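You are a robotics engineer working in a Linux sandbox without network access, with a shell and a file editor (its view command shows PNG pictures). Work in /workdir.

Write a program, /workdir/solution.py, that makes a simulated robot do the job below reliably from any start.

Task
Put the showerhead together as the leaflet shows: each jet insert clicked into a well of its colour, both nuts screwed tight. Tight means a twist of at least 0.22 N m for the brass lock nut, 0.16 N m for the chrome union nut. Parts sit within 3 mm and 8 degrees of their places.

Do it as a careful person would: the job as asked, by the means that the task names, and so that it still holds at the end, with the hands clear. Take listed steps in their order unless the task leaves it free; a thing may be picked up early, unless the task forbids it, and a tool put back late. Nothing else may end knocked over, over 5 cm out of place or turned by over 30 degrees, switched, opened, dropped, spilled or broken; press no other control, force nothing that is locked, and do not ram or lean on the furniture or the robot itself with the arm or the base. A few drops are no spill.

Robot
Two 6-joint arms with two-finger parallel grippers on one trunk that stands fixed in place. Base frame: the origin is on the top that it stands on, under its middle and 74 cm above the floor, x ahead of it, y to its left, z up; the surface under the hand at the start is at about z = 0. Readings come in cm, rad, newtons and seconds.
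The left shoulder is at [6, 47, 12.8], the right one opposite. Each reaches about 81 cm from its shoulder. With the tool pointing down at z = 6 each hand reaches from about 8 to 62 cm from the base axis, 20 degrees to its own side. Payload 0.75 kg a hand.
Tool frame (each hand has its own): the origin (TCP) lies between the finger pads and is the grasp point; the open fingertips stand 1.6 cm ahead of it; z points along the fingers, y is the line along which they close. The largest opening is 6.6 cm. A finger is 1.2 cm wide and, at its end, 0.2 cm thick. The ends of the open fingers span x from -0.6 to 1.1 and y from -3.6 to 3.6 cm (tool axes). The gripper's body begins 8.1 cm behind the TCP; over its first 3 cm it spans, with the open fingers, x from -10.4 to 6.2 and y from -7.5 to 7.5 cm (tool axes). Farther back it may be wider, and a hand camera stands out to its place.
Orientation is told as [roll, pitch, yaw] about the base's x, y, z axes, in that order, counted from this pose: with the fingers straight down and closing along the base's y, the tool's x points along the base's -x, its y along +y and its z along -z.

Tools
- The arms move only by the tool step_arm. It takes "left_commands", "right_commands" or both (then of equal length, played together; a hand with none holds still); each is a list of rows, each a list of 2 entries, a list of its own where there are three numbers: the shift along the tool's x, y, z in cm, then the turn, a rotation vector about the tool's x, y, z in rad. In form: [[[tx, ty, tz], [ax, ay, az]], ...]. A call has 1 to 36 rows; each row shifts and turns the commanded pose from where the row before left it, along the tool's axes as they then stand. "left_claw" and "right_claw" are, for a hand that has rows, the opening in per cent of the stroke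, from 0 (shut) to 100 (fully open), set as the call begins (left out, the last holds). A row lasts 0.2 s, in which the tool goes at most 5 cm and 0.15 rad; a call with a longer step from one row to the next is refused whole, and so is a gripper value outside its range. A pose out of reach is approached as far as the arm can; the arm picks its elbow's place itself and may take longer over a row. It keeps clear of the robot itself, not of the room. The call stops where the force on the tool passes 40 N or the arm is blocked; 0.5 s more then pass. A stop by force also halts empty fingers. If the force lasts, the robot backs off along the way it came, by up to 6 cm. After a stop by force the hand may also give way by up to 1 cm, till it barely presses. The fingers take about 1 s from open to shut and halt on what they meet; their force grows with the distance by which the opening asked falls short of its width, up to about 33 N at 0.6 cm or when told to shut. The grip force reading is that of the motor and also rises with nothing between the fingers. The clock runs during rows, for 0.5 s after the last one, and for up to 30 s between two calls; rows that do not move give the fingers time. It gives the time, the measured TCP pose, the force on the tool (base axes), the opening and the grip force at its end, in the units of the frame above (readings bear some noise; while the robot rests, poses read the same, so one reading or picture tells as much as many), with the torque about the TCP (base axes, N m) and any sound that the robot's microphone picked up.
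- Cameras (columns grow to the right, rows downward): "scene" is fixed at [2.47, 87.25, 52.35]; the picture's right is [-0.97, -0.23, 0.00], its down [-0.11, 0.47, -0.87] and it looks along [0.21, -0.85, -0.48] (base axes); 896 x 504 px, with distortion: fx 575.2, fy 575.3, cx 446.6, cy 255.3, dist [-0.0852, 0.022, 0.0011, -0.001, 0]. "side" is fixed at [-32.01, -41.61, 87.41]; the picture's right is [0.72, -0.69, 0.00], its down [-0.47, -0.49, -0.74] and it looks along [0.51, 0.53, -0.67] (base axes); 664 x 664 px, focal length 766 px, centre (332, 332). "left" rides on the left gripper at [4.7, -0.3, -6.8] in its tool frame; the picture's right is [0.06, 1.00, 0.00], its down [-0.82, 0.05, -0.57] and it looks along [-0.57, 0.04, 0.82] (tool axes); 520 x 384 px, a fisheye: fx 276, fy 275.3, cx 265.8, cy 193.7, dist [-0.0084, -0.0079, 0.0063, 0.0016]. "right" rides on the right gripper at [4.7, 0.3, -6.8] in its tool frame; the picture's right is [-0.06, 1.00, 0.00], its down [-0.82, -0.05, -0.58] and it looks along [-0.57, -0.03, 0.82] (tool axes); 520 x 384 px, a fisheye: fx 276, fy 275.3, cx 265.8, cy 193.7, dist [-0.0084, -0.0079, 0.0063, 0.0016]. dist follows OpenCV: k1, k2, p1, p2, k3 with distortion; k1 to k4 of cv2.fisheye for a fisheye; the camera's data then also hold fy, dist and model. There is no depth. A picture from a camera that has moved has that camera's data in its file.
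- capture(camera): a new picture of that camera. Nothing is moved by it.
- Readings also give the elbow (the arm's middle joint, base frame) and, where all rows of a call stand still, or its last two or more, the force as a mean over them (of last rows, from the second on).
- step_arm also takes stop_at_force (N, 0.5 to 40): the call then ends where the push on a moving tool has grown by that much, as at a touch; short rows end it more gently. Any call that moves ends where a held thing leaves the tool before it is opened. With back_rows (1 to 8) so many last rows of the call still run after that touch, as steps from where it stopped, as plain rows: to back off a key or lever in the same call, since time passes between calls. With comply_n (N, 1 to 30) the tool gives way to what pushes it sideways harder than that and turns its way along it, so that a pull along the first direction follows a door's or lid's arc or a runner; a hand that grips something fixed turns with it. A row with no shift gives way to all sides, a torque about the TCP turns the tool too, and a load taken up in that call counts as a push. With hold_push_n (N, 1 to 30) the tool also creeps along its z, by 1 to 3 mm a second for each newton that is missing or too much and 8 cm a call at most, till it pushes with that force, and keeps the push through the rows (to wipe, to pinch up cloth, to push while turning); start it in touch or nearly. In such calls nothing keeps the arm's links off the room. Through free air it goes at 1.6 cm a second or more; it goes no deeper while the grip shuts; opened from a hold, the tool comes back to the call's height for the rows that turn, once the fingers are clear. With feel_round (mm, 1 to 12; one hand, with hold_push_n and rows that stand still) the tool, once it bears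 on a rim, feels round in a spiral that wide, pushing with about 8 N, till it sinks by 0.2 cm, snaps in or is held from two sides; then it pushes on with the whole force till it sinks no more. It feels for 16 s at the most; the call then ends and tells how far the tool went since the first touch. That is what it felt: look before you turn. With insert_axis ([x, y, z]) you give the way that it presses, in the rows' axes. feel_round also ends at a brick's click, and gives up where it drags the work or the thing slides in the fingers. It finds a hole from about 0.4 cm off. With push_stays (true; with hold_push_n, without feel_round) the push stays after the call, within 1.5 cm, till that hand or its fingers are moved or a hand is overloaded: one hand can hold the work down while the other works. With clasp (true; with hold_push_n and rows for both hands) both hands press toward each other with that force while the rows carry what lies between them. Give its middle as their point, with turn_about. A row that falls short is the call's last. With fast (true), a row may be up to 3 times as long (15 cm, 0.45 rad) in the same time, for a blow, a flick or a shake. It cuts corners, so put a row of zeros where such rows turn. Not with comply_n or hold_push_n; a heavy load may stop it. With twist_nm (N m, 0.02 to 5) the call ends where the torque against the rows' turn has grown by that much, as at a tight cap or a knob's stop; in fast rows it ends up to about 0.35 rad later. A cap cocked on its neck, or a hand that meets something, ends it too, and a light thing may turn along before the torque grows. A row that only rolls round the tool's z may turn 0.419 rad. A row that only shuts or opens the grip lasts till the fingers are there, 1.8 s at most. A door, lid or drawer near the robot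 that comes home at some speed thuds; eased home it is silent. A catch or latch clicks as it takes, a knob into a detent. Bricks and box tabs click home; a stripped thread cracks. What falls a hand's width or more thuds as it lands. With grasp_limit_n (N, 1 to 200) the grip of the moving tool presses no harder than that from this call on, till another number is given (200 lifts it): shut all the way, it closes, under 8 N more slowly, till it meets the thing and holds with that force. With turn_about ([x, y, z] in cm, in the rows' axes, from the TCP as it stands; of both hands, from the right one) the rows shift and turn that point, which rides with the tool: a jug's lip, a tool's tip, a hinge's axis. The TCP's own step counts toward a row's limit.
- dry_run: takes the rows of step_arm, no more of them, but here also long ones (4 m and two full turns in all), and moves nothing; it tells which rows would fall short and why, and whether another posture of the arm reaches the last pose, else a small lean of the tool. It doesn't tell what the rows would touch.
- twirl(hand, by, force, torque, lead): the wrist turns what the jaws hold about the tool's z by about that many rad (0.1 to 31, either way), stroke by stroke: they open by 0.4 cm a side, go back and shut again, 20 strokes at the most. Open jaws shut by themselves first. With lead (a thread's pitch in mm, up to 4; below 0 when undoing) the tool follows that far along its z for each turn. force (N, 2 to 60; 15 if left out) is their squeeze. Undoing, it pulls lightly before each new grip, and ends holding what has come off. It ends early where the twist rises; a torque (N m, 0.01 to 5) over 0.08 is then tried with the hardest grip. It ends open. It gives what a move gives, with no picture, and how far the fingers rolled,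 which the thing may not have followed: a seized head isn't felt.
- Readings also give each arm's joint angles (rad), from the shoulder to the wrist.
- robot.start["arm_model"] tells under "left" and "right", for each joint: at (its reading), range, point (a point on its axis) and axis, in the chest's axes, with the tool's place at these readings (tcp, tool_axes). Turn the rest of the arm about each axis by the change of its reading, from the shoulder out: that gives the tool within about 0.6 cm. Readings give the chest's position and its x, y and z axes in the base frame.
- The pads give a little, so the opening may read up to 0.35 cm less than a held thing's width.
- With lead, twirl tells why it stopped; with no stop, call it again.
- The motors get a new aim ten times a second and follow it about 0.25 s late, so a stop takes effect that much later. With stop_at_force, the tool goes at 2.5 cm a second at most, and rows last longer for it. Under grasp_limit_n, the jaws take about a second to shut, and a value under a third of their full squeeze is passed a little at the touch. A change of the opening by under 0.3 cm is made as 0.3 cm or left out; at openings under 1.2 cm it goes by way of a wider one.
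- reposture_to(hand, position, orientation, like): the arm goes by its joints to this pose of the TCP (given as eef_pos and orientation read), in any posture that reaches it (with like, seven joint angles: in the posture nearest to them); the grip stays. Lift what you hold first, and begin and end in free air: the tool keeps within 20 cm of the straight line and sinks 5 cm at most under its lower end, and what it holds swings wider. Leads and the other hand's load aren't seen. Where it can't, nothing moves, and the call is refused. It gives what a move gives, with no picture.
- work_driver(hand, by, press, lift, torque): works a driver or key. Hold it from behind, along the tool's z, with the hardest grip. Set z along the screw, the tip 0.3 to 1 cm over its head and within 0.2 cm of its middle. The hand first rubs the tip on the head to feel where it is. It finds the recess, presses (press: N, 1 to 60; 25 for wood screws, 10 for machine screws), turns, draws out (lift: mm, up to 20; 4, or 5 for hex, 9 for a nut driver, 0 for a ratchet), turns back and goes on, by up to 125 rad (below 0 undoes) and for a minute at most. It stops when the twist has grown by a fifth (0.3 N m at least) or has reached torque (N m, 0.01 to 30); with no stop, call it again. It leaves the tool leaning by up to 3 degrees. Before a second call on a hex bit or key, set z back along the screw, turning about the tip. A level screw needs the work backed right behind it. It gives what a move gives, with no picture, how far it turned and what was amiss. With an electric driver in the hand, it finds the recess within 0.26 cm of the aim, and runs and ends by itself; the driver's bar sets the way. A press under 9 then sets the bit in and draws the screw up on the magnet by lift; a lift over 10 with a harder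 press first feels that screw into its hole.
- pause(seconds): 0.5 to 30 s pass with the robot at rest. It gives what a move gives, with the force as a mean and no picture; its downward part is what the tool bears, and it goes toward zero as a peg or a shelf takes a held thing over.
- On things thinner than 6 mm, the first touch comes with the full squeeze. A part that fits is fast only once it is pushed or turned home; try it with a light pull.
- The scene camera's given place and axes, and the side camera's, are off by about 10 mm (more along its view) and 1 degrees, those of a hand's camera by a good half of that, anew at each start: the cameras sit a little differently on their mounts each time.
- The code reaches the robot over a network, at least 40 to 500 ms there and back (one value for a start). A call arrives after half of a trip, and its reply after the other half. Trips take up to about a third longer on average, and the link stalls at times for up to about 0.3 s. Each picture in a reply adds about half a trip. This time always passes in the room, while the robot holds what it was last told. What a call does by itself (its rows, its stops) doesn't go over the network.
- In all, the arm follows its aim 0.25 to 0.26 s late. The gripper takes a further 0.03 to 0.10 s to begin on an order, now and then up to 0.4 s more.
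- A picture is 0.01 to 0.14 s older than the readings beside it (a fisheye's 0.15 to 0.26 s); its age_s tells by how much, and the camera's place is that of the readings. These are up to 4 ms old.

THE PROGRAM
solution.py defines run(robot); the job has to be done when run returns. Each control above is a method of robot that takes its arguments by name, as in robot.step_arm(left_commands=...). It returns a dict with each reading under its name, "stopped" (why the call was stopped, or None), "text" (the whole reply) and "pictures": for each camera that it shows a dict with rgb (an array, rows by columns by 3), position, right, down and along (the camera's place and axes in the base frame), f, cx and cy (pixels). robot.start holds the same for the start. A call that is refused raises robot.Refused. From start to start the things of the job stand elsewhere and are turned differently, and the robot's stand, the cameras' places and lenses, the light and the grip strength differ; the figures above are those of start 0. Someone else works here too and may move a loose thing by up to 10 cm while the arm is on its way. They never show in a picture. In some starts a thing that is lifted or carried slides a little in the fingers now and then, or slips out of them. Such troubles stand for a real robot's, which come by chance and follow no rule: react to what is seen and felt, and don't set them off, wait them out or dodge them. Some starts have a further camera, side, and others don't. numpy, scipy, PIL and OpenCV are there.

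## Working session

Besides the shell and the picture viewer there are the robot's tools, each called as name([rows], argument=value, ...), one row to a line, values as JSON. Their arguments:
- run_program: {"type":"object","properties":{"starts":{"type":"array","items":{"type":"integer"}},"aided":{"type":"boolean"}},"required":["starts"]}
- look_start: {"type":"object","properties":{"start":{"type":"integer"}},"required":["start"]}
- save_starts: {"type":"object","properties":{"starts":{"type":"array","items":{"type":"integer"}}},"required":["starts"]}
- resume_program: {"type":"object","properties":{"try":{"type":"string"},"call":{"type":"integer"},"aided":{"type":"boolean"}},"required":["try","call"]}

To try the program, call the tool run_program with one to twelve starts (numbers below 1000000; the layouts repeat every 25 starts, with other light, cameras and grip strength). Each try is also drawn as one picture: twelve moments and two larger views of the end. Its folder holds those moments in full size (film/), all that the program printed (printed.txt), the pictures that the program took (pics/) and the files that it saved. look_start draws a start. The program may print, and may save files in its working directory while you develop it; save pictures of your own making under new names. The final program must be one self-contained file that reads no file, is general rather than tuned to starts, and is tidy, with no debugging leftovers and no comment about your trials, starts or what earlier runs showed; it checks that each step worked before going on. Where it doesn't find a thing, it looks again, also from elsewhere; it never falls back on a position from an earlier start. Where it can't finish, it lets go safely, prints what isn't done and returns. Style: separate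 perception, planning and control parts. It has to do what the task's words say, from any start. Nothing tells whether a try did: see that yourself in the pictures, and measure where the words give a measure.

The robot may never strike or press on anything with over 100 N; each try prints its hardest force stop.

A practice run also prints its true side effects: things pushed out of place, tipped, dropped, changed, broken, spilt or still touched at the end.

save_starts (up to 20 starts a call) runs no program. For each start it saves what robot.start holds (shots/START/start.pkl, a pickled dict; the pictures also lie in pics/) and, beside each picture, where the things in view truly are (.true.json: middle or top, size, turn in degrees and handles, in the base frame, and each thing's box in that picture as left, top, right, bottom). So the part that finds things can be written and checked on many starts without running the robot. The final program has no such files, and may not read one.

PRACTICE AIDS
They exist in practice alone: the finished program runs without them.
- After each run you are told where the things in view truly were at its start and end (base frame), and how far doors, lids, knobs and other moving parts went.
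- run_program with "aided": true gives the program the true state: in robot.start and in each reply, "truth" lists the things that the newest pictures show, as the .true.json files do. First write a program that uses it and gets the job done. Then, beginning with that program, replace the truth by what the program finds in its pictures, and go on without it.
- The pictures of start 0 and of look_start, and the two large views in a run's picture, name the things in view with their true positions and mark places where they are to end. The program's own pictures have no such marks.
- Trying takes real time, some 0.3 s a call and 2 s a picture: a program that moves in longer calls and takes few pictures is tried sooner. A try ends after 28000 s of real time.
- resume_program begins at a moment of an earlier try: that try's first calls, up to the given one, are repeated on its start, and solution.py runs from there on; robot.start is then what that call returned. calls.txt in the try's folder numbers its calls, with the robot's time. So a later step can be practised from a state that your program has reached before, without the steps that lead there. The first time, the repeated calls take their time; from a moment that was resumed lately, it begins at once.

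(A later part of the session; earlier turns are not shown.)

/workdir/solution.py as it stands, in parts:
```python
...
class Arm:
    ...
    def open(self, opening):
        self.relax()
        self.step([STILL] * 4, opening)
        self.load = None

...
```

run_program(starts=[312,313,314,315,316,317,318,319,320,321,322,323])

```text
start 312: the program ran to its end; ended at 1685 s after 836 calls; force stops 0; side effects: none; picture: runs/039_start312/film.png
truly, at the start (base frame, cm): spreader disc middle [40.4, 41.3, 1.8], turned 80.0 degrees; back shell middle [39.2, -11.5, 3.3], turned -90.0 degrees; rubber washer middle [41.5, 22.5, 2.1], turned -90.0 degrees; red strainer middle [18.5, 27.3, 1.1], turned -161.0 degrees; brass swivel middle [15.0, 37.5, 1.1], turned 62.0 degrees; orange jet insert middle [11.5, -3.7, 1.0], turned 0.0 degrees; green jet insert middle [29.5, -0.8, 1.9], turned 135.0 degrees; orange jet insert middle [10.6, 5.4, 1.0], turned 154.0 degrees; green jet insert middle [28.0, -17.0, 1.9], turned 6.0 degrees; orange jet insert middle [27.6, -8.1, 1.9], turned -91.0 degrees; green jet insert middle [20.3, -19.0, 1.9], turned -148.0 degrees; brass lock nut middle [26.9, 42.3, 1.8], turned 104.0 degrees; chrome union nut middle [23.0, 21.3, 2.5], turned -69.0 degrees; face plate middle [33.1, 10.0, 4.6], turned -90.0 degrees; blue work board middle [33.0, 10.0, 1.1], turned -90.0 degrees; orange t-shirt middle [35.6, 61.8, 3.2], its own corners (two of the hem, then the upper outer ends) [[36.0, 53.9, 0.1], [35.2, 61.1, 0.1], [45.4, 66.7, 0.1], [27.9, 56.3, 0.1]], the middle of its top edge [37.9, 70.2, 0.5], 20% lying open
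truly, at the end (base frame, cm): spreader disc middle [34.2, 9.7, 4.2], turned 41.0 degrees; back shell middle [34.2, 9.7, 4.4], turned -53.0 degrees; rubber washer middle [34.3, 9.7, 6.9], turned -111.0 degrees; red strainer middle [34.2, 9.7, 10.0], turned 155.0 degrees; brass swivel middle [34.3, 9.8, 11.8], turned 110.0 degrees; orange jet insert middle [36.5, 13.4, 2.4], turned -54.0 degrees; green jet insert middle [38.5, 9.6, 2.4], turned -148.0 degrees; orange jet insert middle [29.9, 9.9, 2.4], turned -95.0 degrees; green jet insert middle [32.2, 13.6, 2.4], turned 30.0 degrees; orange jet insert middle [36.2, 6.0, 2.4], turned -74.0 degrees; green jet insert middle [32.0, 6.1, 2.4], turned 167.0 degrees; brass lock nut middle [34.2, 9.8, 8.5], turned -78.0 degrees; chrome union nut middle [34.2, 9.8, 10.5], turned -67.0 degrees; orange t-shirt middle [35.6, 61.8, 3.2], its own corners (two of the hem, then the upper outer ends) [[36.0, 53.9, 0.1], [35.2, 61.1, 0.1], [45.4, 66.7, 0.1], [27.9, 56.3, 0.1]], the middle of its top edge [37.9, 70.2, 0.5], 20% lying open; face plate middle [33.1, 9.8, 4.6], turned -92.0 degrees; blue work board middle [33.0, 10.0, 1.1], turned -90.0 degrees
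brass lock nut: it is not where it was
The showerhead is put together.

start 313: the program ran to its end; ended at 1819 s after 969 calls; force stops 0; side effects: none; picture: runs/039_start313/film.png
truly, at the start (base frame, cm): spreader disc middle [39.0, 32.5, 1.8], turned -90.0 degrees; back shell middle [39.2, -11.5, 3.3], turned -90.0 degrees; rubber washer middle [41.5, 22.5, 2.1], turned -90.0 degrees; red strainer middle [25.1, 35.9, 1.6], turned -102.0 degrees; brass swivel middle [27.7, 40.9, 3.1], turned 100.0 degrees; orange jet insert middle [11.8, -9.6, 1.0], turned 16.0 degrees; green jet insert middle [21.5, -19.0, 1.9], turned 47.0 degrees; orange jet insert middle [18.4, -6.3, 1.4], turned 171.0 degrees; green jet insert middle [17.2, 10.6, 1.2], turned 92.0 degrees; orange jet insert middle [30.4, -23.9, 1.2], turned -178.0 degrees; green jet insert middle [22.0, 14.8, 1.9], turned -91.0 degrees; brass lock nut middle [19.6, 28.1, 2.2], turned 71.0 degrees; chrome union nut middle [17.8, 34.3, 2.1], turned 108.0 degrees; face plate middle [33.1, 10.0, 4.6], turned -90.0 degrees; blue work board middle [33.0, 10.0, 1.1], turned -90.0 degrees; showerhead leaflet middle [59.6, 4.1, 13.3], turned -94.0 degrees
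truly, at the end (base frame, cm): spreader disc middle [34.1, 9.9, 4.2], turned -120.0 degrees; back shell middle [34.1, 9.9, 4.4], turned -50.0 degrees; rubber washer middle [34.1, 9.9, 6.9], turned -67.0 degrees; red strainer middle [34.1, 10.0, 10.0], turned -128.0 degrees; brass swivel middle [34.0, 10.0, 11.8], turned 63.0 degrees; orange jet insert middle [36.3, 13.6, 2.4], turned -21.0 degrees; green jet insert middle [32.0, 13.7, 2.4], turned 65.0 degrees; orange jet insert middle [29.8, 10.0, 2.4], turned -178.0 degrees; green jet insert middle [31.8, 6.2, 2.4], turned 71.0 degrees; orange jet insert middle [36.1, 6.2, 2.4], turned -98.0 degrees; green jet insert middle [38.4, 9.8, 2.4], turned -29.0 degrees; brass lock nut middle [34.1, 9.9, 8.5], turned 8.0 degrees; chrome union nut middle [34.1, 9.9, 10.5], turned 83.0 degrees; orange t-shirt middle [35.6, 61.8, 3.2], its own corners (two of the hem, then the upper outer ends) [[36.0, 53.9, 0.1], [35.2, 61.1, 0.1], [45.4, 66.7, 0.1], [27.9, 56.3, 0.1]], the middle of its top edge [37.9, 70.2, 0.5], 20% lying open; face plate middle [33.0, 9.9, 4.6], turned -91.0 degrees; blue work board middle [33.0, 10.0, 1.1], turned -90.0 degrees
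rubber washer: it is not where it was
The showerhead is put together.

start 314: the program ran to its end; ended at 1613 s after 826 calls; force stops 0; side effects: none; picture: runs/039_start314/film.png
truly, at the start (base frame, cm): spreader disc middle [42.4, 39.4, 1.8], turned -97.0 degrees; back shell middle [39.2, -11.5, 3.3], turned -90.0 degrees; rubber washer middle [41.5, 22.5, 2.1], turned -90.0 degrees; red strainer middle [15.1, 21.5, 0.7], turned -21.0 degrees; brass swivel middle [27.1, 32.0, 3.1], turned 90.0 degrees; orange jet insert middle [10.7, -7.5, 1.0], turned 91.0 degrees; green jet insert middle [27.3, -7.9, 1.9], turned -118.0 degrees; orange jet insert middle [13.5, -2.9, 1.0], turned -43.0 degrees; green jet insert middle [28.3, -22.3, 1.3], turned 29.0 degrees; orange jet insert middle [19.9, -20.4, 1.9], turned 150.0 degrees; green jet insert middle [28.0, -14.5, 1.9], turned -90.0 degrees; brass lock nut middle [23.7, 42.5, 1.8], turned 133.0 degrees; chrome union nut middle [12.8, 32.0, 1.6], turned -153.0 degrees; face plate middle [33.1, 10.0, 4.6], turned -90.0 degrees; blue work board middle [33.0, 10.0, 1.1], turned -90.0 degrees; orange t-shirt middle [35.6, 61.8, 3.2], its own corners (two of the hem, then the upper outer ends) [[36.0, 53.9, 0.1], [35.2, 61.1, 0.1], [45.4, 66.7, 0.1], [27.9, 56.3, 0.1]], the middle of its top edge [37.9, 70.2, 0.5], 20% lying open
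truly, at the end (base frame, cm): spreader disc middle [34.0, 10.0, 4.2], turned -140.0 degrees; back shell middle [34.0, 9.9, 4.4], turned -50.0 degrees; rubber washer middle [34.0, 9.9, 6.9], turned -110.0 degrees; red strainer middle [34.0, 10.0, 10.0], turned -10.0 degrees; brass swivel middle [34.0, 10.0, 11.8], turned 68.0 degrees; orange jet insert middle [29.7, 10.1, 2.4], turned 175.0 degrees; green jet insert middle [38.3, 10.0, 2.4], turned -39.0 degrees; orange jet insert middle [36.2, 13.7, 2.4], turned -84.0 degrees; green jet insert middle [31.8, 6.3, 2.4], turned -37.0 degrees; orange jet insert middle [36.1, 6.3, 2.4], turned 167.0 degrees; green jet insert middle [31.9, 13.8, 2.4], turned -67.0 degrees; brass lock nut middle [34.0, 10.0, 8.5], turned 114.0 degrees; chrome union nut middle [34.0, 10.0, 10.5], turned 173.0 degrees; orange t-shirt middle [35.6, 61.8, 3.2], its own corners (two of the hem, then the upper outer ends) [[36.0, 53.9, 0.1], [35.2, 61.1, 0.1], [45.4, 66.7, 0.1], [27.9, 56.3, 0.1]], the middle of its top edge [37.9, 70.2, 0.5], 20% lying open; face plate middle [32.9, 10.0, 4.6], turned -91.0 degrees; blue work board middle [33.0, 10.0, 1.1], turned -90.0 degrees
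The showerhead is put together.

start 315: the program ran to its end; ended at 1465 s after 791 calls; force stops 0; side effects: none; picture: runs/039_start315/film.png
truly, at the start (base frame, cm): spreader disc middle [41.4, 40.7, 1.8], turned 33.0 degrees; back shell middle [39.2, -11.5, 3.3], turned -90.0 degrees; rubber washer middle [41.5, 22.5, 2.1], turned -90.0 degrees; red strainer middle [28.7, 40.8, 1.6], turned -95.0 degrees; brass swivel middle [25.3, 45.3, 2.2], turned 14.0 degrees; orange jet insert middle [14.2, 3.1, 1.0], turned -6.0 degrees; green jet insert middle [23.0, -19.3, 1.9], turned 58.0 degrees; orange jet insert middle [11.2, -2.9, 1.0], turned 72.0 degrees; green jet insert middle [28.2, -19.5, 1.9], turned 54.0 degrees; orange jet insert middle [22.7, -14.5, 1.9], turned -90.0 degrees; green jet insert middle [29.1, -7.9, 1.9], turned -64.0 degrees; brass lock nut middle [13.2, 21.7, 1.3], turned -28.0 degrees; chrome union nut middle [30.2, 24.7, 2.5], turned -7.0 degrees; face plate middle [33.1, 10.0, 4.6], turned -90.0 degrees; blue work board middle [33.0, 10.0, 1.1], turned -90.0 degrees; showerhead leaflet middle [60.6, 7.3, 13.3], turned -91.0 degrees
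truly, at the end (base frame, cm): spreader disc middle [34.2, 9.7, 4.2], turned -11.0 degrees; back shell middle [34.2, 9.7, 4.4], turned -52.0 degrees; rubber washer middle [34.2, 9.7, 6.9], turned -109.0 degrees; red strainer middle [34.2, 9.8, 10.0], turned -137.0 degrees; brass swivel middle [34.2, 9.7, 11.8], turned -39.0 degrees; orange jet insert middle [36.5, 13.4, 2.4], turned -48.0 degrees; green jet insert middle [32.2, 13.5, 2.4], turned 75.0 degrees; orange jet insert middle [29.9, 9.9, 2.4], turned 139.0 degrees; green jet insert middle [32.0, 6.1, 2.4], turned 20.0 degrees; orange jet insert middle [36.3, 6.0, 2.4], turned -75.0 degrees; green jet insert middle [38.5, 9.6, 2.4], turned 74.0 degrees; brass lock nut middle [34.2, 9.8, 8.5], turned -92.0 degrees; chrome union nut middle [34.2, 9.8, 10.5], turned -12.0 degrees; orange t-shirt middle [35.6, 61.8, 3.2], its own corners (two of the hem, then the upper outer ends) [[36.0, 53.9, 0.1], [35.2, 61.1, 0.1], [45.4, 66.7, 0.1], [27.9, 56.3, 0.1]], the middle of its top edge [37.9, 70.2, 0.5], 20% lying open; face plate middle [33.1, 9.8, 4.6], turned -92.0 degrees; blue work board middle [33.0, 10.0, 1.1], turned -90.0 degrees
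The showerhead is put together.

start 316: the program ran to its end; ended at 1470 s after 808 calls; force stops 0; side effects: none; picture: runs/039_start316/film.png
truly, at the start (base frame, cm): spreader disc middle [40.9, 36.2, 1.8], turned 179.0 degrees; back shell middle [39.2, -11.5, 3.3], turned -90.0 degrees; rubber washer middle [41.5, 22.5, 2.1], turned -90.0 degrees; red strainer middle [29.4, 27.1, 1.6], turned 160.0 degrees; brass swivel middle [16.6, 33.1, 2.2], turned -82.0 degrees; orange jet insert middle [13.5, 7.4, 1.0], turned 63.0 degrees; green jet insert middle [21.5, 14.4, 1.9], turned -29.0 degrees; orange jet insert middle [21.6, -0.9, 1.9], turned -34.0 degrees; green jet insert middle [28.1, -9.8, 1.9], turned -148.0 degrees; orange jet insert middle [29.1, -19.9, 1.9], turned 26.0 degrees; green jet insert middle [22.9, -18.3, 1.9], turned -4.0 degrees; brass lock nut middle [8.6, 22.2, 1.3], turned -60.0 degrees; chrome union nut middle [9.9, 34.2, 1.6], turned 157.0 degrees; orange t-shirt middle [35.6, 61.8, 3.2], its own corners (two of the hem, then the upper outer ends) [[36.0, 53.9, 0.1], [35.2, 61.1, 0.1], [45.4, 66.7, 0.1], [27.9, 56.3, 0.1]], the middle of its top edge [37.9, 70.2, 0.5], 20% lying open
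truly, at the end (base frame, cm): spreader disc middle [34.2, 9.7, 4.2], turned 141.0 degrees; back shell middle [34.2, 9.7, 4.4], turned -51.0 degrees; rubber washer middle [34.2, 9.7, 6.9], turned -109.0 degrees; red strainer middle [34.2, 9.8, 10.0], turned 144.0 degrees; brass swivel middle [34.3, 9.8, 11.8], turned -86.0 degrees; orange jet insert middle [29.9, 9.9, 2.4], turned 140.0 degrees; green jet insert middle [38.5, 9.7, 2.4], turned 33.0 degrees; orange jet insert middle [36.5, 13.5, 2.4], turned -84.0 degrees; green jet insert middle [32.2, 13.6, 2.4], turned -140.0 degrees; orange jet insert middle [36.3, 6.0, 2.4], turned 54.0 degrees; green jet insert middle [32.0, 6.1, 2.4], turned -47.0 degrees; brass lock nut middle [34.2, 9.8, 8.5], turned -38.0 degrees; chrome union nut middle [34.2, 9.8, 10.5], turned 128.0 degrees; orange t-shirt middle [35.6, 61.8, 3.2], its own corners (two of the hem, then the upper outer ends) [[36.0, 53.9, 0.1], [35.2, 61.1, 0.1], [45.4, 66.7, 0.1], [27.9, 56.3, 0.1]], the middle of its top edge [37.9, 70.2, 0.5], 20% lying open; face plate middle [33.1, 9.8, 4.6], turned -92.0 degrees; blue work board middle [33.0, 10.0, 1.1], turned -90.0 degrees
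green jet insert: it is not where it was
green jet insert: it is not where it was
The showerhead is put together.

start 317: the program ran to its end; ended at 1502 s after 735 calls; force stops 0; side effects: none; picture: runs/039_start317/film.png
truly, at the start (base frame, cm): spreader disc middle [37.8, 38.7, 1.8], turned 56.0 degrees; back shell middle [39.5, -7.2, 3.3], turned -105.0 degrees; rubber washer middle [41.5, 22.5, 2.1], turned -90.0 degrees; red strainer middle [23.5, 40.1, 1.6], turned 12.0 degrees; brass swivel middle [20.5, 31.7, 3.1], turned -160.0 degrees; orange jet insert middle [11.4, -2.1, 1.0], turned 168.0 degrees; green jet insert middle [28.0, -2.5, 1.9], turned -90.0 degrees; orange jet insert middle [13.6, 5.3, 1.0], turned 82.0 degrees; green jet insert middle [21.2, 15.6, 1.9], turned 60.0 degrees; orange jet insert middle [26.0, -22.2, 1.4], turned 79.0 degrees; green jet insert middle [34.5, -18.5, 1.9], turned -13.0 degrees; brass lock nut middle [32.0, 26.3, 2.2], turned 104.0 degrees; chrome union nut middle [14.4, 22.5, 1.6], turned 77.0 degrees; orange t-shirt middle [35.6, 61.8, 3.2], its own corners (two of the hem, then the upper outer ends) [[36.0, 53.9, 0.1], [35.2, 61.1, 0.1], [45.4, 66.7, 0.1], [27.9, 56.3, 0.1]], the middle of its top edge [37.9, 70.2, 0.5], 20% lying open; face plate middle [33.1, 10.0, 4.6], turned -90.0 degrees; blue work board middle [33.0, 10.0, 1.1], turned -90.0 degrees
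truly, at the end (base frame, cm): spreader disc middle [34.0, 10.0, 4.2], turned 18.0 degrees; back shell middle [34.0, 9.9, 4.4], turned -69.0 degrees; rubber washer middle [34.0, 9.9, 6.9], turned -156.0 degrees; red strainer middle [34.0, 10.0, 10.0], turned -23.0 degrees; brass swivel middle [34.1, 10.0, 11.8], turned -171.0 degrees; orange jet insert middle [29.8, 10.0, 2.4], turned -140.0 degrees; green jet insert middle [32.0, 13.7, 2.4], turned -86.0 degrees; orange jet insert middle [36.3, 13.6, 2.4], turned 40.0 degrees; green jet insert middle [38.4, 9.9, 2.4], turned 123.0 degrees; orange jet insert middle [36.1, 6.2, 2.4], turned 68.0 degrees; green jet insert middle [31.8, 6.3, 2.4], turned -40.0 degrees; brass lock nut middle [34.1, 9.9, 8.5], turned 80.0 degrees; chrome union nut middle [34.1, 9.9, 10.5], turned 98.0 degrees; orange t-shirt middle [35.6, 61.8, 3.2], its own corners (two of the hem, then the upper outer ends) [[36.0, 53.9, 0.1], [35.2, 61.1, 0.1], [45.4, 66.7, 0.1], [27.9, 56.3, 0.1]], the middle of its top edge [37.9, 70.2, 0.5], 20% lying open; face plate middle [33.0, 10.0, 4.6], turned -91.0 degrees; blue work board middle [33.0, 10.0, 1.1], turned -90.0 degrees
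rubber washer: it is not where it was
The showerhead is put together.

start 318: the program ran to its end; ended at 1755 s after 808 calls; force stops 0; side effects: none; picture: runs/039_start318/film.png
truly, at the start (base frame, cm): spreader disc middle [39.5, 41.4, 1.7], turned -39.0 degrees; back shell middle [39.2, -11.5, 3.3], turned -90.0 degrees; rubber washer middle [41.5, 22.5, 2.1], turned -90.0 degrees; red strainer middle [20.5, 20.2, 1.6], turned -150.0 degrees; brass swivel middle [12.9, 34.7, 1.1], turned 126.0 degrees; orange jet insert middle [10.0, 5.5, 1.0], turned -142.0 degrees; green jet insert middle [16.9, -23.4, 1.2], turned 178.0 degrees; orange jet insert middle [12.8, -0.3, 1.0], turned -60.0 degrees; green jet insert middle [20.0, 15.7, 1.9], turned 169.0 degrees; orange jet insert middle [20.7, -14.6, 1.9], turned 69.0 degrees; green jet insert middle [26.6, -19.6, 1.9], turned 48.0 degrees; brass lock nut middle [20.0, 28.0, 2.2], turned 151.0 degrees; chrome union nut middle [9.4, 23.9, 1.6], turned -50.0 degrees; face plate middle [33.1, 10.0, 4.6], turned -90.0 degrees; blue work board middle [33.0, 10.0, 1.1], turned -90.0 degrees; showerhead leaflet middle [60.6, 2.6, 13.3], turned -93.0 degrees
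truly, at the end (base frame, cm): spreader disc middle [34.2, 9.8, 4.2], turned -84.0 degrees; back shell middle [34.2, 9.7, 4.4], turned -50.0 degrees; rubber washer middle [34.2, 9.7, 6.9], turned -109.0 degrees; red strainer middle [34.3, 9.8, 10.0], turned -146.0 degrees; brass swivel middle [34.3, 9.8, 11.8], turned -46.0 degrees; orange jet insert middle [29.9, 9.9, 2.4], turned -67.0 degrees; green jet insert middle [31.9, 6.1, 2.4], turned 177.0 degrees; orange jet insert middle [36.5, 13.4, 2.4], turned -99.0 degrees; green jet insert middle [38.5, 9.6, 2.4], turned -126.0 degrees; orange jet insert middle [36.2, 6.0, 2.4], turned 82.0 degrees; green jet insert middle [32.2, 13.6, 2.4], turned 73.0 degrees; brass lock nut middle [34.2, 9.8, 8.5], turned 80.0 degrees; chrome union nut middle [34.2, 9.8, 10.5], turned -19.0 degrees; orange t-shirt middle [35.6, 61.8, 3.2], its own corners (two of the hem, then the upper outer ends) [[36.0, 53.9, 0.1], [35.2, 61.1, 0.1], [45.4, 66.7, 0.1], [27.9, 56.3, 0.1]], the middle of its top edge [37.9, 70.2, 0.5], 20% lying open; face plate middle [33.1, 9.8, 4.6], turned -92.0 degrees; blue work board middle [33.0, 10.0, 1.1], turned -90.0 degrees
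orange jet insert: it is not where it was
The showerhead is put together.

start 319: the program ran to its end; ended at 1837 s after 830 calls; force stops 0; side effects: none; picture: runs/039_start319/film.png
truly, at the start (base frame, cm): spreader disc middle [40.4, 33.7, 1.8], turned 5.0 degrees; back shell middle [39.2, -11.5, 3.3], turned -90.0 degrees; rubber washer middle [41.5, 22.5, 2.1], turned -90.0 degrees; red strainer middle [28.9, 20.5, 1.6], turned 80.0 degrees; brass swivel middle [26.1, 35.0, 3.1], turned 91.0 degrees; orange jet insert middle [24.0, 0.4, 1.9], turned 1.0 degrees; green jet insert middle [25.6, -20.5, 1.9], turned -1.0 degrees; orange jet insert middle [20.2, -7.8, 1.9], turned 163.0 degrees; green jet insert middle [29.2, -6.5, 1.9], turned 17.0 degrees; orange jet insert middle [20.9, -18.8, 1.9], turned 146.0 degrees; green jet insert middle [28.9, -13.1, 1.9], turned 120.0 degrees; brass lock nut middle [9.8, 31.0, 1.3], turned 38.0 degrees; chrome union nut middle [15.0, 24.6, 1.6], turned 178.0 degrees; face plate middle [33.1, 10.0, 4.6], turned -90.0 degrees; blue work board middle [33.0, 10.0, 1.1], turned -90.0 degrees; showerhead leaflet middle [60.1, 13.9, 13.3], turned -91.0 degrees
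truly, at the end (base frame, cm): spreader disc middle [34.3, 9.7, 4.2], turned -29.0 degrees; back shell middle [34.3, 9.8, 4.4], turned -70.0 degrees; rubber washer middle [34.3, 9.8, 6.9], turned -109.0 degrees; red strainer middle [34.2, 9.7, 10.0], turned 67.0 degrees; brass swivel middle [34.2, 9.8, 11.8], turned 61.0 degrees; orange jet insert middle [36.5, 13.4, 2.4], turned -52.0 degrees; green jet insert middle [32.0, 6.1, 2.4], turned -39.0 degrees; orange jet insert middle [29.9, 9.9, 2.4], turned -124.0 degrees; green jet insert middle [38.5, 9.6, 2.4], turned 95.0 degrees; orange jet insert middle [36.3, 6.0, 2.4], turned 162.0 degrees; green jet insert middle [32.2, 13.6, 2.4], turned 173.0 degrees; brass lock nut middle [34.2, 9.8, 8.5], turned 53.0 degrees; chrome union nut middle [34.2, 9.8, 10.5], turned -167.0 degrees; orange t-shirt middle [35.6, 61.8, 3.2], its own corners (two of the hem, then the upper outer ends) [[36.0, 53.9, 0.1], [35.2, 61.1, 0.1], [45.4, 66.7, 0.1], [27.9, 56.3, 0.1]], the middle of its top edge [37.9, 70.2, 0.5], 20% lying open; face plate middle [33.1, 9.8, 4.6], turned -92.0 degrees; blue work board middle [33.0, 10.0, 1.1], turned -90.0 degrees
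back shell: it is not where it was
The showerhead is put together.

start 320: the program ran to its end; ended at 1630 s after 825 calls; force stops 0; side effects: none; picture: runs/039_start320/film.png
truly, at the start (base frame, cm): spreader disc middle [39.6, 38.6, 1.8], turned -31.0 degrees; back shell middle [39.2, -11.5, 3.3], turned -90.0 degrees; rubber washer middle [41.5, 22.5, 2.1], turned -90.0 degrees; red strainer middle [20.3, 40.7, 1.6], turned 117.0 degrees; brass swivel middle [21.0, 30.0, 3.1], turned -77.0 degrees; orange jet insert middle [16.8, -1.0, 1.2], turned -87.0 degrees; green jet insert middle [28.4, -12.9, 1.9], turned -105.0 degrees; orange jet insert middle [11.7, 4.8, 1.0], turned -132.0 degrees; green jet insert middle [20.3, 10.9, 1.9], turned 48.0 degrees; orange jet insert middle [21.4, -22.2, 1.3], turned 179.0 degrees; green jet insert middle [27.9, -20.1, 1.9], turned 136.0 degrees; brass lock nut middle [14.0, 24.5, 1.3], turned -73.0 degrees; chrome union nut middle [23.4, 24.0, 2.5], turned 117.0 degrees; face plate middle [33.1, 10.0, 4.6], turned -90.0 degrees; blue work board middle [33.0, 10.0, 1.1], turned -90.0 degrees; showerhead leaflet middle [59.1, 5.1, 13.3], turned -90.0 degrees
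truly, at the end (base frame, cm): spreader disc middle [34.4, 9.9, 4.2], turned -70.0 degrees; back shell middle [34.5, 9.9, 4.4], turned -48.0 degrees; rubber washer middle [34.4, 9.9, 6.9], turned -108.0 degrees; red strainer middle [34.4, 9.9, 10.0], turned 87.0 degrees; brass swivel middle [34.5, 9.9, 11.8], turned -86.0 degrees; orange jet insert middle [36.5, 6.2, 2.4], turned 170.0 degrees; orange jet insert middle [36.6, 13.6, 2.4], turned -140.0 degrees; green jet insert middle [38.7, 9.8, 2.4], turned 120.0 degrees; orange jet insert middle [30.1, 10.0, 2.4], turned -128.0 degrees; green jet insert middle [32.2, 6.2, 2.4], turned 103.0 degrees; brass lock nut middle [34.4, 9.9, 8.5], turned -63.0 degrees; chrome union nut middle [34.4, 9.9, 10.5], turned 73.0 degrees; orange t-shirt middle [35.6, 61.8, 3.2], its own corners (two of the hem, then the upper outer ends) [[36.0, 53.9, 0.1], [35.2, 61.1, 0.1], [45.4, 66.7, 0.1], [27.9, 56.3, 0.1]], the middle of its top edge [37.9, 70.2, 0.5], 20% lying open; face plate middle [33.3, 9.9, 4.6], turned -91.0 degrees; blue work board middle [33.0, 10.0, 1.1], turned -90.0 degrees
orange jet insert: the orange jet insert slipped out of the fingers
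The showerhead is put together.

start 321: the program ran to its end; ended at 1516 s after 820 calls; force stops 0; side effects: none; picture: runs/039_start321/film.png
truly, at the start (base frame, cm): spreader disc middle [37.7, 36.6, 1.8], turned -144.0 degrees; back shell middle [39.2, -11.5, 3.3], turned -90.0 degrees; rubber washer middle [41.5, 22.5, 2.1], turned -90.0 degrees; red strainer middle [23.8, 20.0, 1.6], turned 103.0 degrees; brass swivel middle [5.1, 22.2, 2.2], turned 51.0 degrees; orange jet insert middle [14.2, 7.7, 1.0], turned 159.0 degrees; green jet insert middle [28.6, -13.5, 1.9], turned 51.0 degrees; orange jet insert middle [17.7, 3.9, 1.2], turned -89.0 degrees; green jet insert middle [18.5, 16.4, 1.4], turned 40.0 degrees; orange jet insert middle [22.5, -20.8, 1.9], turned 116.0 degrees; green jet insert middle [29.2, -18.9, 1.9], turned 60.0 degrees; brass lock nut middle [19.8, 35.0, 2.2], turned 104.0 degrees; chrome union nut middle [24.0, 26.6, 2.5], turned 92.0 degrees; face plate middle [33.1, 10.0, 4.6], turned -90.0 degrees; blue work board middle [33.0, 10.0, 1.1], turned -90.0 degrees; showerhead leaflet middle [60.3, 13.3, 13.3], turned -90.0 degrees
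truly, at the end (base frame, cm): spreader disc middle [34.3, 9.8, 4.2], turned -179.0 degrees; back shell middle [34.2, 9.8, 4.4], turned -51.0 degrees; rubber washer middle [34.2, 9.8, 6.9], turned -110.0 degrees; red strainer middle [34.3, 9.9, 10.0], turned 102.0 degrees; brass swivel middle [34.2, 9.9, 11.8], turned 86.0 degrees; orange jet insert middle [36.5, 13.5, 2.4], turned 116.0 degrees; green jet insert middle [32.2, 13.6, 2.4], turned 85.0 degrees; orange jet insert middle [36.2, 6.0, 2.4], turned -94.0 degrees; green jet insert middle [38.5, 9.7, 2.4], turned 50.0 degrees; orange jet insert middle [29.9, 10.0, 2.4], turned -167.0 degrees; brass lock nut middle [34.2, 9.8, 8.5], turned 83.0 degrees; chrome union nut middle [34.2, 9.8, 10.5], turned 88.0 degrees; orange t-shirt middle [35.6, 61.8, 3.2], its own corners (two of the hem, then the upper outer ends) [[36.0, 53.9, 0.1], [35.2, 61.1, 0.1], [45.4, 66.7, 0.1], [27.9, 56.3, 0.1]], the middle of its top edge [37.9, 70.2, 0.5], 20% lying open; face plate middle [33.1, 9.9, 4.6], turned -92.0 degrees; blue work board middle [33.0, 10.0, 1.1], turned -90.0 degrees
The showerhead is put together.

start 322: the program ran to its end; ended at 1515 s after 806 calls; force stops 0; side effects: none; picture: runs/039_start322/film.png
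truly, at the start (base frame, cm): spreader disc middle [40.8, 36.8, 1.8], turned 3.0 degrees; back shell middle [39.2, -11.5, 3.3], turned -90.0 degrees; rubber washer middle [41.5, 22.5, 2.1], turned -90.0 degrees; red strainer middle [11.8, 23.9, 0.7], turned -162.0 degrees; brass swivel middle [13.3, 30.7, 2.2], turned -128.0 degrees; orange jet insert middle [20.1, -7.7, 1.9], turned 101.0 degrees; green jet insert middle [23.0, -16.1, 1.9], turned 94.0 degrees; orange jet insert middle [15.4, -7.7, 1.0], turned -121.0 degrees; green jet insert middle [18.4, 11.6, 1.4], turned 80.0 degrees; orange jet insert middle [28.8, -16.3, 1.9], turned -115.0 degrees; green jet insert middle [23.4, -20.2, 1.9], turned -125.0 degrees; brass lock nut middle [30.2, 22.4, 2.2], turned 93.0 degrees; chrome union nut middle [24.6, 42.0, 2.2], turned 84.0 degrees; orange t-shirt middle [35.6, 61.8, 3.2], its own corners (two of the hem, then the upper outer ends) [[36.0, 53.9, 0.1], [35.2, 61.1, 0.1], [45.4, 66.7, 0.1], [27.9, 56.3, 0.1]], the middle of its top edge [37.9, 70.2, 0.5], 20% lying open; face plate middle [33.1, 10.0, 4.6], turned -90.0 degrees; blue work board middle [33.0, 10.0, 1.1], turned -90.0 degrees
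truly, at the end (base frame, cm): spreader disc middle [34.4, 9.9, 4.2], turned -78.0 degrees; back shell middle [34.4, 9.8, 4.4], turned -78.0 degrees; rubber washer middle [34.3, 9.8, 6.9], turned -110.0 degrees; red strainer middle [34.3, 9.8, 10.0], turned -144.0 degrees; brass swivel middle [34.3, 9.9, 11.8], turned -120.0 degrees; orange jet insert middle [36.6, 13.5, 2.4], turned 54.0 degrees; green jet insert middle [32.3, 13.6, 2.4], turned 110.0 degrees; orange jet insert middle [30.0, 10.0, 2.4], turned -38.0 degrees; green jet insert middle [38.6, 9.8, 2.4], turned 88.0 degrees; orange jet insert middle [36.4, 6.1, 2.4], turned -92.0 degrees; green jet insert middle [32.1, 6.2, 2.4], turned -165.0 degrees; brass lock nut middle [34.3, 9.9, 8.5], turned 76.0 degrees; chrome union nut middle [34.3, 9.9, 10.5], turned 90.0 degrees; orange t-shirt middle [35.6, 61.8, 3.2], its own corners (two of the hem, then the upper outer ends) [[36.0, 53.9, 0.1], [35.2, 61.1, 0.1], [45.4, 66.7, 0.1], [27.9, 56.3, 0.1]], the middle of its top edge [37.9, 70.2, 0.5], 20% lying open; face plate middle [33.2, 9.9, 4.6], turned -91.0 degrees; blue work board middle [33.0, 10.0, 1.1], turned -90.0 degrees
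spreader disc: the spreader disc slipped out of the fingers
back shell: the fingers do not get round it
The showerhead is put together.

start 323: the program ran to its end; ended at 1557 s after 792 calls; force stops 0; side effects: none; picture: runs/039_start323/film.png
truly, at the start (base frame, cm): spreader disc middle [39.9, 34.6, 1.8], turned 161.0 degrees; back shell middle [40.1, -9.4, 3.3], turned 173.0 degrees; rubber washer middle [41.5, 22.5, 2.1], turned -90.0 degrees; red strainer middle [11.4, 20.9, 0.7], turned 126.0 degrees; brass swivel middle [28.5, 38.7, 3.1], turned 85.0 degrees; orange jet insert middle [21.9, -12.4, 1.9], turned 97.0 degrees; green jet insert middle [29.1, -7.9, 1.9], turned -124.0 degrees; orange jet insert middle [19.8, 7.5, 1.9], turned -155.0 degrees; green jet insert middle [26.7, -19.5, 1.9], turned -172.0 degrees; orange jet insert middle [27.1, -12.8, 1.9], turned 47.0 degrees; green jet insert middle [18.4, -17.3, 1.4], turned 102.0 degrees; brass lock nut middle [33.0, 22.5, 2.2], turned -90.0 degrees; chrome union nut middle [18.5, 30.1, 2.2], turned 65.0 degrees; face plate middle [33.1, 10.0, 4.6], turned -90.0 degrees; blue work board middle [33.0, 10.0, 1.1], turned -90.0 degrees; showerhead leaflet middle [60.3, 12.9, 13.3], turned -88.0 degrees
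truly, at the end (base frame, cm): spreader disc middle [34.3, 9.7, 4.2], turned 126.0 degrees; back shell middle [34.3, 9.8, 4.4], turned -150.0 degrees; rubber washer middle [34.3, 9.7, 6.9], turned -109.0 degrees; red strainer middle [34.3, 9.7, 10.0], turned 148.0 degrees; brass swivel middle [34.3, 9.7, 11.8], turned 47.0 degrees; orange jet insert middle [30.0, 9.9, 2.4], turned 136.0 degrees; green jet insert middle [38.6, 9.6, 2.4], turned -14.0 degrees; orange jet insert middle [36.6, 13.4, 2.4], turned 155.0 degrees; green jet insert middle [32.3, 13.5, 2.4], turned -145.0 degrees; orange jet insert middle [36.3, 5.9, 2.4], turned 67.0 degrees; green jet insert middle [32.0, 6.1, 2.4], turned -49.0 degrees; brass lock nut middle [34.3, 9.7, 8.5], turned -110.0 degrees; chrome union nut middle [34.3, 9.7, 10.5], turned 28.0 degrees; orange t-shirt middle [35.6, 61.8, 3.2], its own corners (two of the hem, then the upper outer ends) [[36.0, 53.9, 0.1], [35.2, 61.1, 0.1], [45.4, 66.7, 0.1], [27.9, 56.3, 0.1]], the middle of its top edge [37.9, 70.2, 0.5], 20% lying open; face plate middle [33.2, 9.8, 4.6], turned -92.0 degrees; blue work board middle [33.1, 9.9, 1.1], turned -90.0 degrees
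orange jet insert: it is not where it was
orange jet insert: it is not where it was
The showerhead is put together.
```

```bash
cd /workdir && ls runs/039_start320/pics | head -150 | tr '\n' ' '; echo; ls runs/039_start320/pics | wc -l; cat mont.py
```

```text
000_left.json 000_left.png 000_right.json 000_right.png 000_scene.json 000_scene.png 000_side.json 000_side.png 007_left.json 007_left.png 011_left.json 011_left.png 014_left.json 014_left.png 018_left.json 018_left.png 021_left.json 021_left.png 029_right.json 029_right.png 033_right.json 033_right.png 037_right.json 037_right.png 041_right.json 041_right.png 045_right.json 045_right.png 049_right.json 049_right.png 051_right.json 051_right.png 058_left.json 058_left.png 062_left.json 062_left.png 065_left.json 065_left.png 069_left.json 069_left.png 076_right.json 076_right.png 083_left.json 083_left.png 091_left.json 091_left.png 095_left.json 095_left.png 105_left.json 105_left.png 115_left.json 115_left.png 117_left.json 117_left.png 121_left.json 121_left.png 129_left.json 129_left.png 132_left.json 132_left.png 143_left.json 143_left.png 153_left.json 153_left.png 155_left.json 155_left.png 161_right.json 161_right.png 172_right.json 172_right.png 175_right.json 175_right.png 189_left.json 189_left.png 197_left.json 197_left.png 200_left.json 200_left.png 214_left.json 214_left.png 224_left.json 224_left.png 226_left.json 226_left.png 232_right.json 232_right.png 239_right.json 239_right.png 242_right.json 242_right.png 257_left.json 257_left.png 264_left.json 264_left.png 267_left.json 267_left.png 277_left.json 277_left.png 287_left.json 287_left.png 289_left.json 289_left.png 294_right.json 294_right.png 302_right.json 302_right.png 306_right.json 306_right.png 309_right.json 309_right.png 315_left.json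 315_left.png 322_left.json 322_left.png 325_left.json 325_left.png 335_left.json 335_left.png 338_left.json 338_left.png 345_left.json 345_left.png 349_left.json 349_left.png 357_left.json 357_left.png 368_left.json 368_left.png 370_left.json 370_left.png 373_left.json 373_left.png 380_left.json 380_left.png 384_left.json 384_left.png 393_left.json 393_left.png 396_left.json 396_left.png 403_left.json 403_left.png 407_left.json 407_left.png 417_left.json 417_left.png 428_left.json 428_left.png 430_left.json 430_left.png 
270
import sys,cv2,numpy as np
def mont(files,out,cols=3,scale=1.0,crop=None):
    ims=[]
    for f in files:
        im=cv2.imread(f) if isinstance(f,str) else f
        if crop: im=im[crop[1]:crop[3],crop[0]:crop[2]]
        im=cv2.resize(im,None,fx=scale,fy=scale,interpolation=cv2.INTER_CUBIC if scale>1 else cv2.INTER_AREA)
        if isinstance(f,str): cv2.putText(im,f.split('/')[-1][:-4],(3,14),0,0.5,(0,255,255),1)
        ims.append(im)
    H=max(i.shape[0] for i in ims);W=max(i.shape[1] for i in ims)
    ims=[cv2.copyMakeBorder(i,0,H-i.shape[0],0,W-i.shape[1],0) for i in ims]
    while len(ims)%cols: ims.append(np.zeros_like(ims[0]))
    cv2.imwrite(out,np.vstack([np.hstack(ims[i:i+cols]) for i in range(0,len(ims),cols)]))
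if __name__=='__main__':
    a=sys.argv[1:]; crop=None
    if a[3].startswith('c'): crop=[int(x) for x in a.pop(3)[1:].split(',')]
    mont(a[3:],a[0],int(a[1]),float(a[2]),crop)
```

```bash
cd /workdir && python3 mont.py v/a.png 6 0.42 $(ls runs/039_start320/pics/*_left.png | awk -F/ '{n=substr($4,1,3)+0; if(n>=365 && n<=520) print}') && python3 mont.py v/b.png 6 0.42 $(ls runs/039_start321/pics/*_left.png | awk -F/ '{n=substr($4,1,3)+0; if(n>=365 && n<=520) print}')
```

```text
(no output)
```

View /workdir/v/a.png

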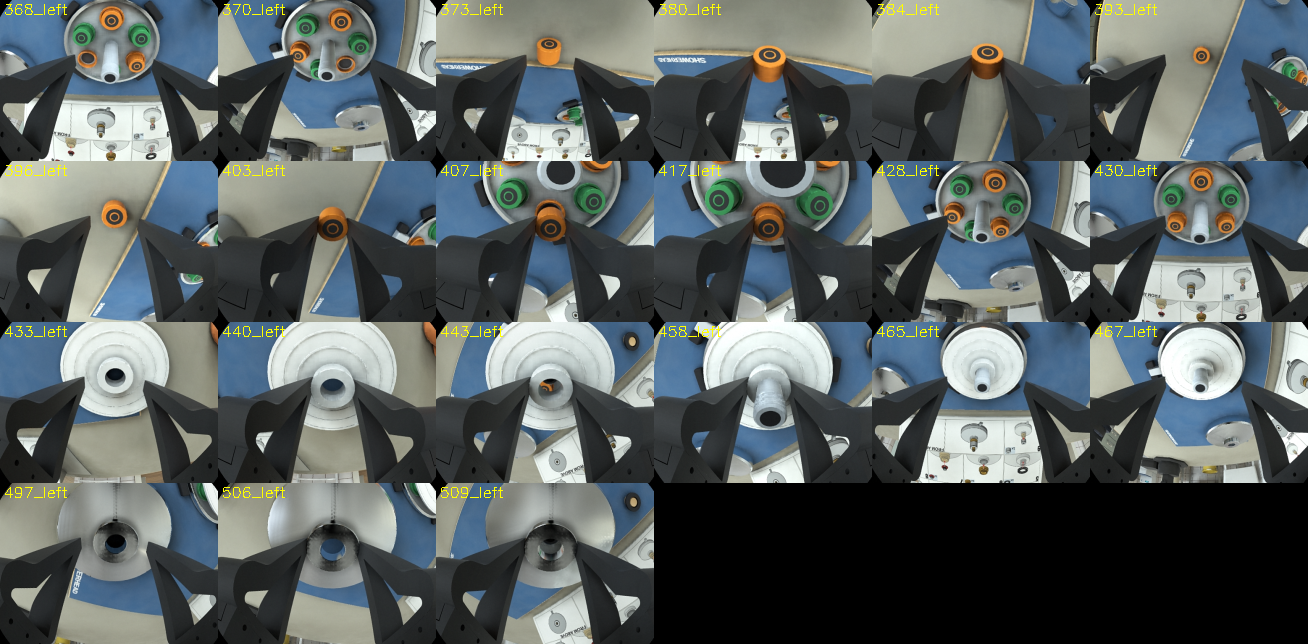

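View /workdir/v/b.png

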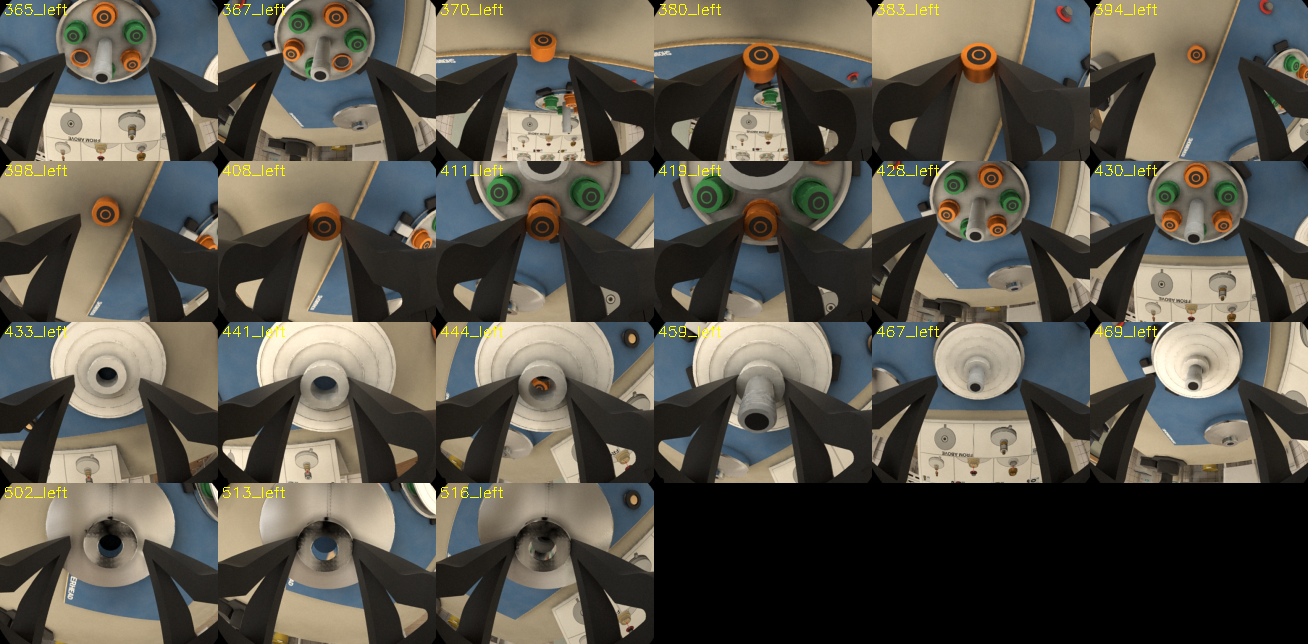

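```bash
cd /workdir && cp solution.py final_038.py && md5sum solution.py runs/039_start321/solution.py && cat > /tmp/tight.py <<'E'
import sys
for d in sys.argv[1:]:
    L=[l.split() for l in open(f'/workdir/runs/{d}/calls.txt') if l[0].isdigit()]
    n=[int(l[0]) for l in L]; t=[float(l[1]) for l in L]; k=[l[3] for l in L]
    runs=[];cur=[]
    for i in range(1,len(L)):
        if k[i]=='step_arm' and t[i]-t[i-1]<1.25 and t[i]>0.55*t[-1]: cur.append(i)
        else:
            if len(cur)>=5: runs.append(cur)
            cur=[]
    print(d,[(n[r[0]],n[r[-1]],[round(t[i]-t[i-1],1) for i in r[-4:]+[r[-1]+1]]) for r in runs])
E
python3 /tmp/tight.py 039_start321 039_start322 038_start301 039_start319 038_start305; grep -n "GRIPS = " -A14 src/*.py | cut -c1-170
```

```text
9645f23f6f83c5b83f92370f5aff0832  solution.py
9645f23f6f83c5b83f92370f5aff0832  runs/039_start321/solution.py
039_start321 [(617, 625, [0.8, 0.8, 0.8, 1.0, 1.6]), (798, 809, [0.8, 0.8, 0.7, 1.0, 1.6])]
039_start322 [(622, 626, [0.8, 0.8, 0.7, 1.0, 1.6]), (789, 796, [0.8, 0.7, 0.8, 1.0, 1.6])]
038_start301 [(507, 514, [0.8, 0.8, 0.7, 1.0, 1.6]), (735, 743, [0.8, 0.8, 0.8, 1.0, 1.6])]
039_start319 [(626, 633, [1.1, 1.2, 1.1, 1.1, 1.4]), (806, 819, [1.1, 1.1, 1.2, 1.1, 1.3])]
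038_start305 [(585, 598, [0.8, 0.8, 0.8, 1.0, 1.6]), (782, 791, [0.8, 0.8, 0.8, 1.0, 1.6])]
src/55_grasps.py:8:GRIPS = {**{shape: Grip(2.4, 0.95, 1.05, 200) for shape in INSERTS.values()},
src/55_grasps.py-9-         DISC: Grip(3.4, 0.85, None, 200), SHELL: Grip(4.05, 3.85, None, 200), WASHER: Grip(3.3, -0.05, 0.27, 200),
src/55_grasps.py-10-         LOCK_NUT: Grip(3.75, 0.55, 0.7, 200), STRAINER: Grip(1.3, 0.62, 0.1, 15), SWIVEL: Grip(1.6, 2.6, 1.3, 200),
src/55_grasps.py-11-         UNION_NUT: Grip(3.75, 1.2, 1.7, 200)}
src/55_grasps.py-12-MOST_TILT = np.radians(46)
src/55_grasps.py-13-# The least cost of a grasp that serves only to move a part elsewhere.
src/55_grasps.py-14-ROUGH = 11.0
src/55_grasps.py-15-SLANTS = np.radians([0, 20, 35, 46, 54, 62, 70, 80, 90, 105, 120, 135, 150])
src/55_grasps.py-16-
src/55_grasps.py-17-# A hold is the part's pose in the tool's frame.
src/55_grasps.py-18-Load = namedtuple("Load", "shape hold")
src/55_grasps.py-19-Grasp = namedtuple("Grasp", "cost model tool hold opening hover")
src/55_grasps.py-20-Placing = namedtuple("Placing", "cost tool rest")
src/55_grasps.py-21-
src/55_grasps.py-22-
```

```bash
cd /workdir && cat > x_torque.py <<'E'
import numpy as np
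from scipy.spatial.transform import Rotation
S=[[0,0,0],[0,0,0]]
def twist(r):
    ax=Rotation.from_euler('xyz',r['left_orientation']).as_matrix()@np.diag([-1,1,-1])
    return float(-ax[:,2]@np.array(r['left_torque']))
def run(robot):
    r=robot.start
    name='chrome union nut' if r['left_eef_pos'][2]>10.6 else 'brass lock nut'
    def ang():
        t=robot.capture(camera='left')['truth']
        t=t.values() if isinstance(t,dict) else t
        e=[x for x in t if name in str(x)]
        if not e: return None
        return [v for k,v in e[0].items() if 'turn' in k or 'yaw' in k] if isinstance(e[0],dict) else e[0]
    w=r['left_gripper_width']
    print(name,'z',r['left_eef_pos'][2],'twist at last step %.3f'%twist(r),'angle',ang())
    robot.step_arm(left_commands=[[[0,0,0],[0,0,-0.012]],S])
    robot.step_arm(left_commands=[S]*5,left_claw=100*(w+1.3)/6.6)
    print('let go: angle',ang())
    robot.step_arm(left_commands=[[[0,0,0],[0,0,-0.1]]]*2)
    fr=[twist(robot.step_arm(left_commands=[[[0,0,0],[0,0,0.025]]])) for _ in range(6)]
    print('free',np.round(fr,2))
    robot.step_arm(left_commands=[S]*7,left_claw=0,grasp_limit_n=200)
    out=[]
    for i in range(30):
        r=robot.step_arm(left_commands=[[[0,0,0],[0,0,0.012]]])
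        out.append('%.2f:%s'%(twist(r)-np.mean(fr[2:]),ang()))
        if twist(r)>0.55: break
    print(' '.join(out))
E
cp x_torque.py solution.py
```

```text
(no output)
```

resume_program(try="039_start321", call=624, aided=true)

```text
start 321: the program ran to its end; ended at 1177 s after 44 calls; force stops 0; side effects: sh lock is still touched; picture: runs/040_start321/film.png
truly, at the start (base frame, cm): spreader disc middle [37.7, 36.6, 1.8], turned -144.0 degrees; back shell middle [39.2, -11.5, 3.3], turned -90.0 degrees; rubber washer middle [41.5, 22.5, 2.1], turned -90.0 degrees; red strainer middle [23.8, 20.0, 1.6], turned 103.0 degrees; brass swivel middle [5.1, 22.2, 2.2], turned 51.0 degrees; orange jet insert middle [14.2, 7.7, 1.0], turned 159.0 degrees; green jet insert middle [28.6, -13.5, 1.9], turned 51.0 degrees; orange jet insert middle [17.7, 3.9, 1.2], turned -89.0 degrees; green jet insert middle [18.5, 16.4, 1.4], turned 40.0 degrees; orange jet insert middle [22.5, -20.8, 1.9], turned 116.0 degrees; green jet insert middle [29.2, -18.9, 1.9], turned 60.0 degrees; brass lock nut middle [19.8, 35.0, 2.2], turned 104.0 degrees; chrome union nut middle [24.0, 26.6, 2.5], turned 92.0 degrees; face plate middle [33.1, 10.0, 4.6], turned -90.0 degrees; blue work board middle [33.0, 10.0, 1.1], turned -90.0 degrees; showerhead leaflet middle [60.3, 13.3, 13.3], turned -90.0 degrees
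truly, at the end (base frame, cm): spreader disc middle [34.2, 9.8, 4.3], turned -180.0 degrees; back shell middle [34.2, 9.8, 4.5], turned -52.0 degrees; rubber washer middle [34.1, 9.8, 7.1], turned -110.0 degrees; red strainer middle [23.8, 20.0, 1.6], turned 103.0 degrees; brass swivel middle [5.1, 22.2, 2.2], turned 51.0 degrees; orange jet insert middle [36.5, 13.5, 2.5], turned 116.0 degrees; green jet insert middle [32.2, 13.6, 2.4], turned 85.0 degrees; orange jet insert middle [36.2, 6.0, 2.5], turned -94.0 degrees; green jet insert middle [38.5, 9.7, 2.5], turned 50.0 degrees; orange jet insert middle [29.9, 10.0, 2.4], turned -167.0 degrees; brass lock nut middle [34.1, 9.9, 8.6], turned 84.0 degrees; chrome union nut middle [24.0, 26.6, 2.5], turned 92.0 degrees; face plate middle [33.1, 9.9, 4.7], turned -92.0 degrees; blue work board middle [33.0, 10.0, 1.1], turned -90.0 degrees; showerhead leaflet middle [60.3, 13.3, 13.3], turned -90.0 degrees
brass lock nut z 9.36 twist at last step 0.428 angle [88.0]
let go: angle [88.0]
free [-0.02  0.02  0.01 -0.03  0.03  0.01]
0.12:[88.0] 0.19:[88.0] 0.25:[88.0] 0.35:[88.0] 0.38:[88.0] 0.39:[88.0] 0.45:[87.0] 0.42:[87.0] 0.43:[86.0] 0.48:[86.0] 0.51:[85.0] 0.48:[85.0] 0.54:[85.0] 0.54:[84.0] 0.53:[84.0] 0.56:[84.0]
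```

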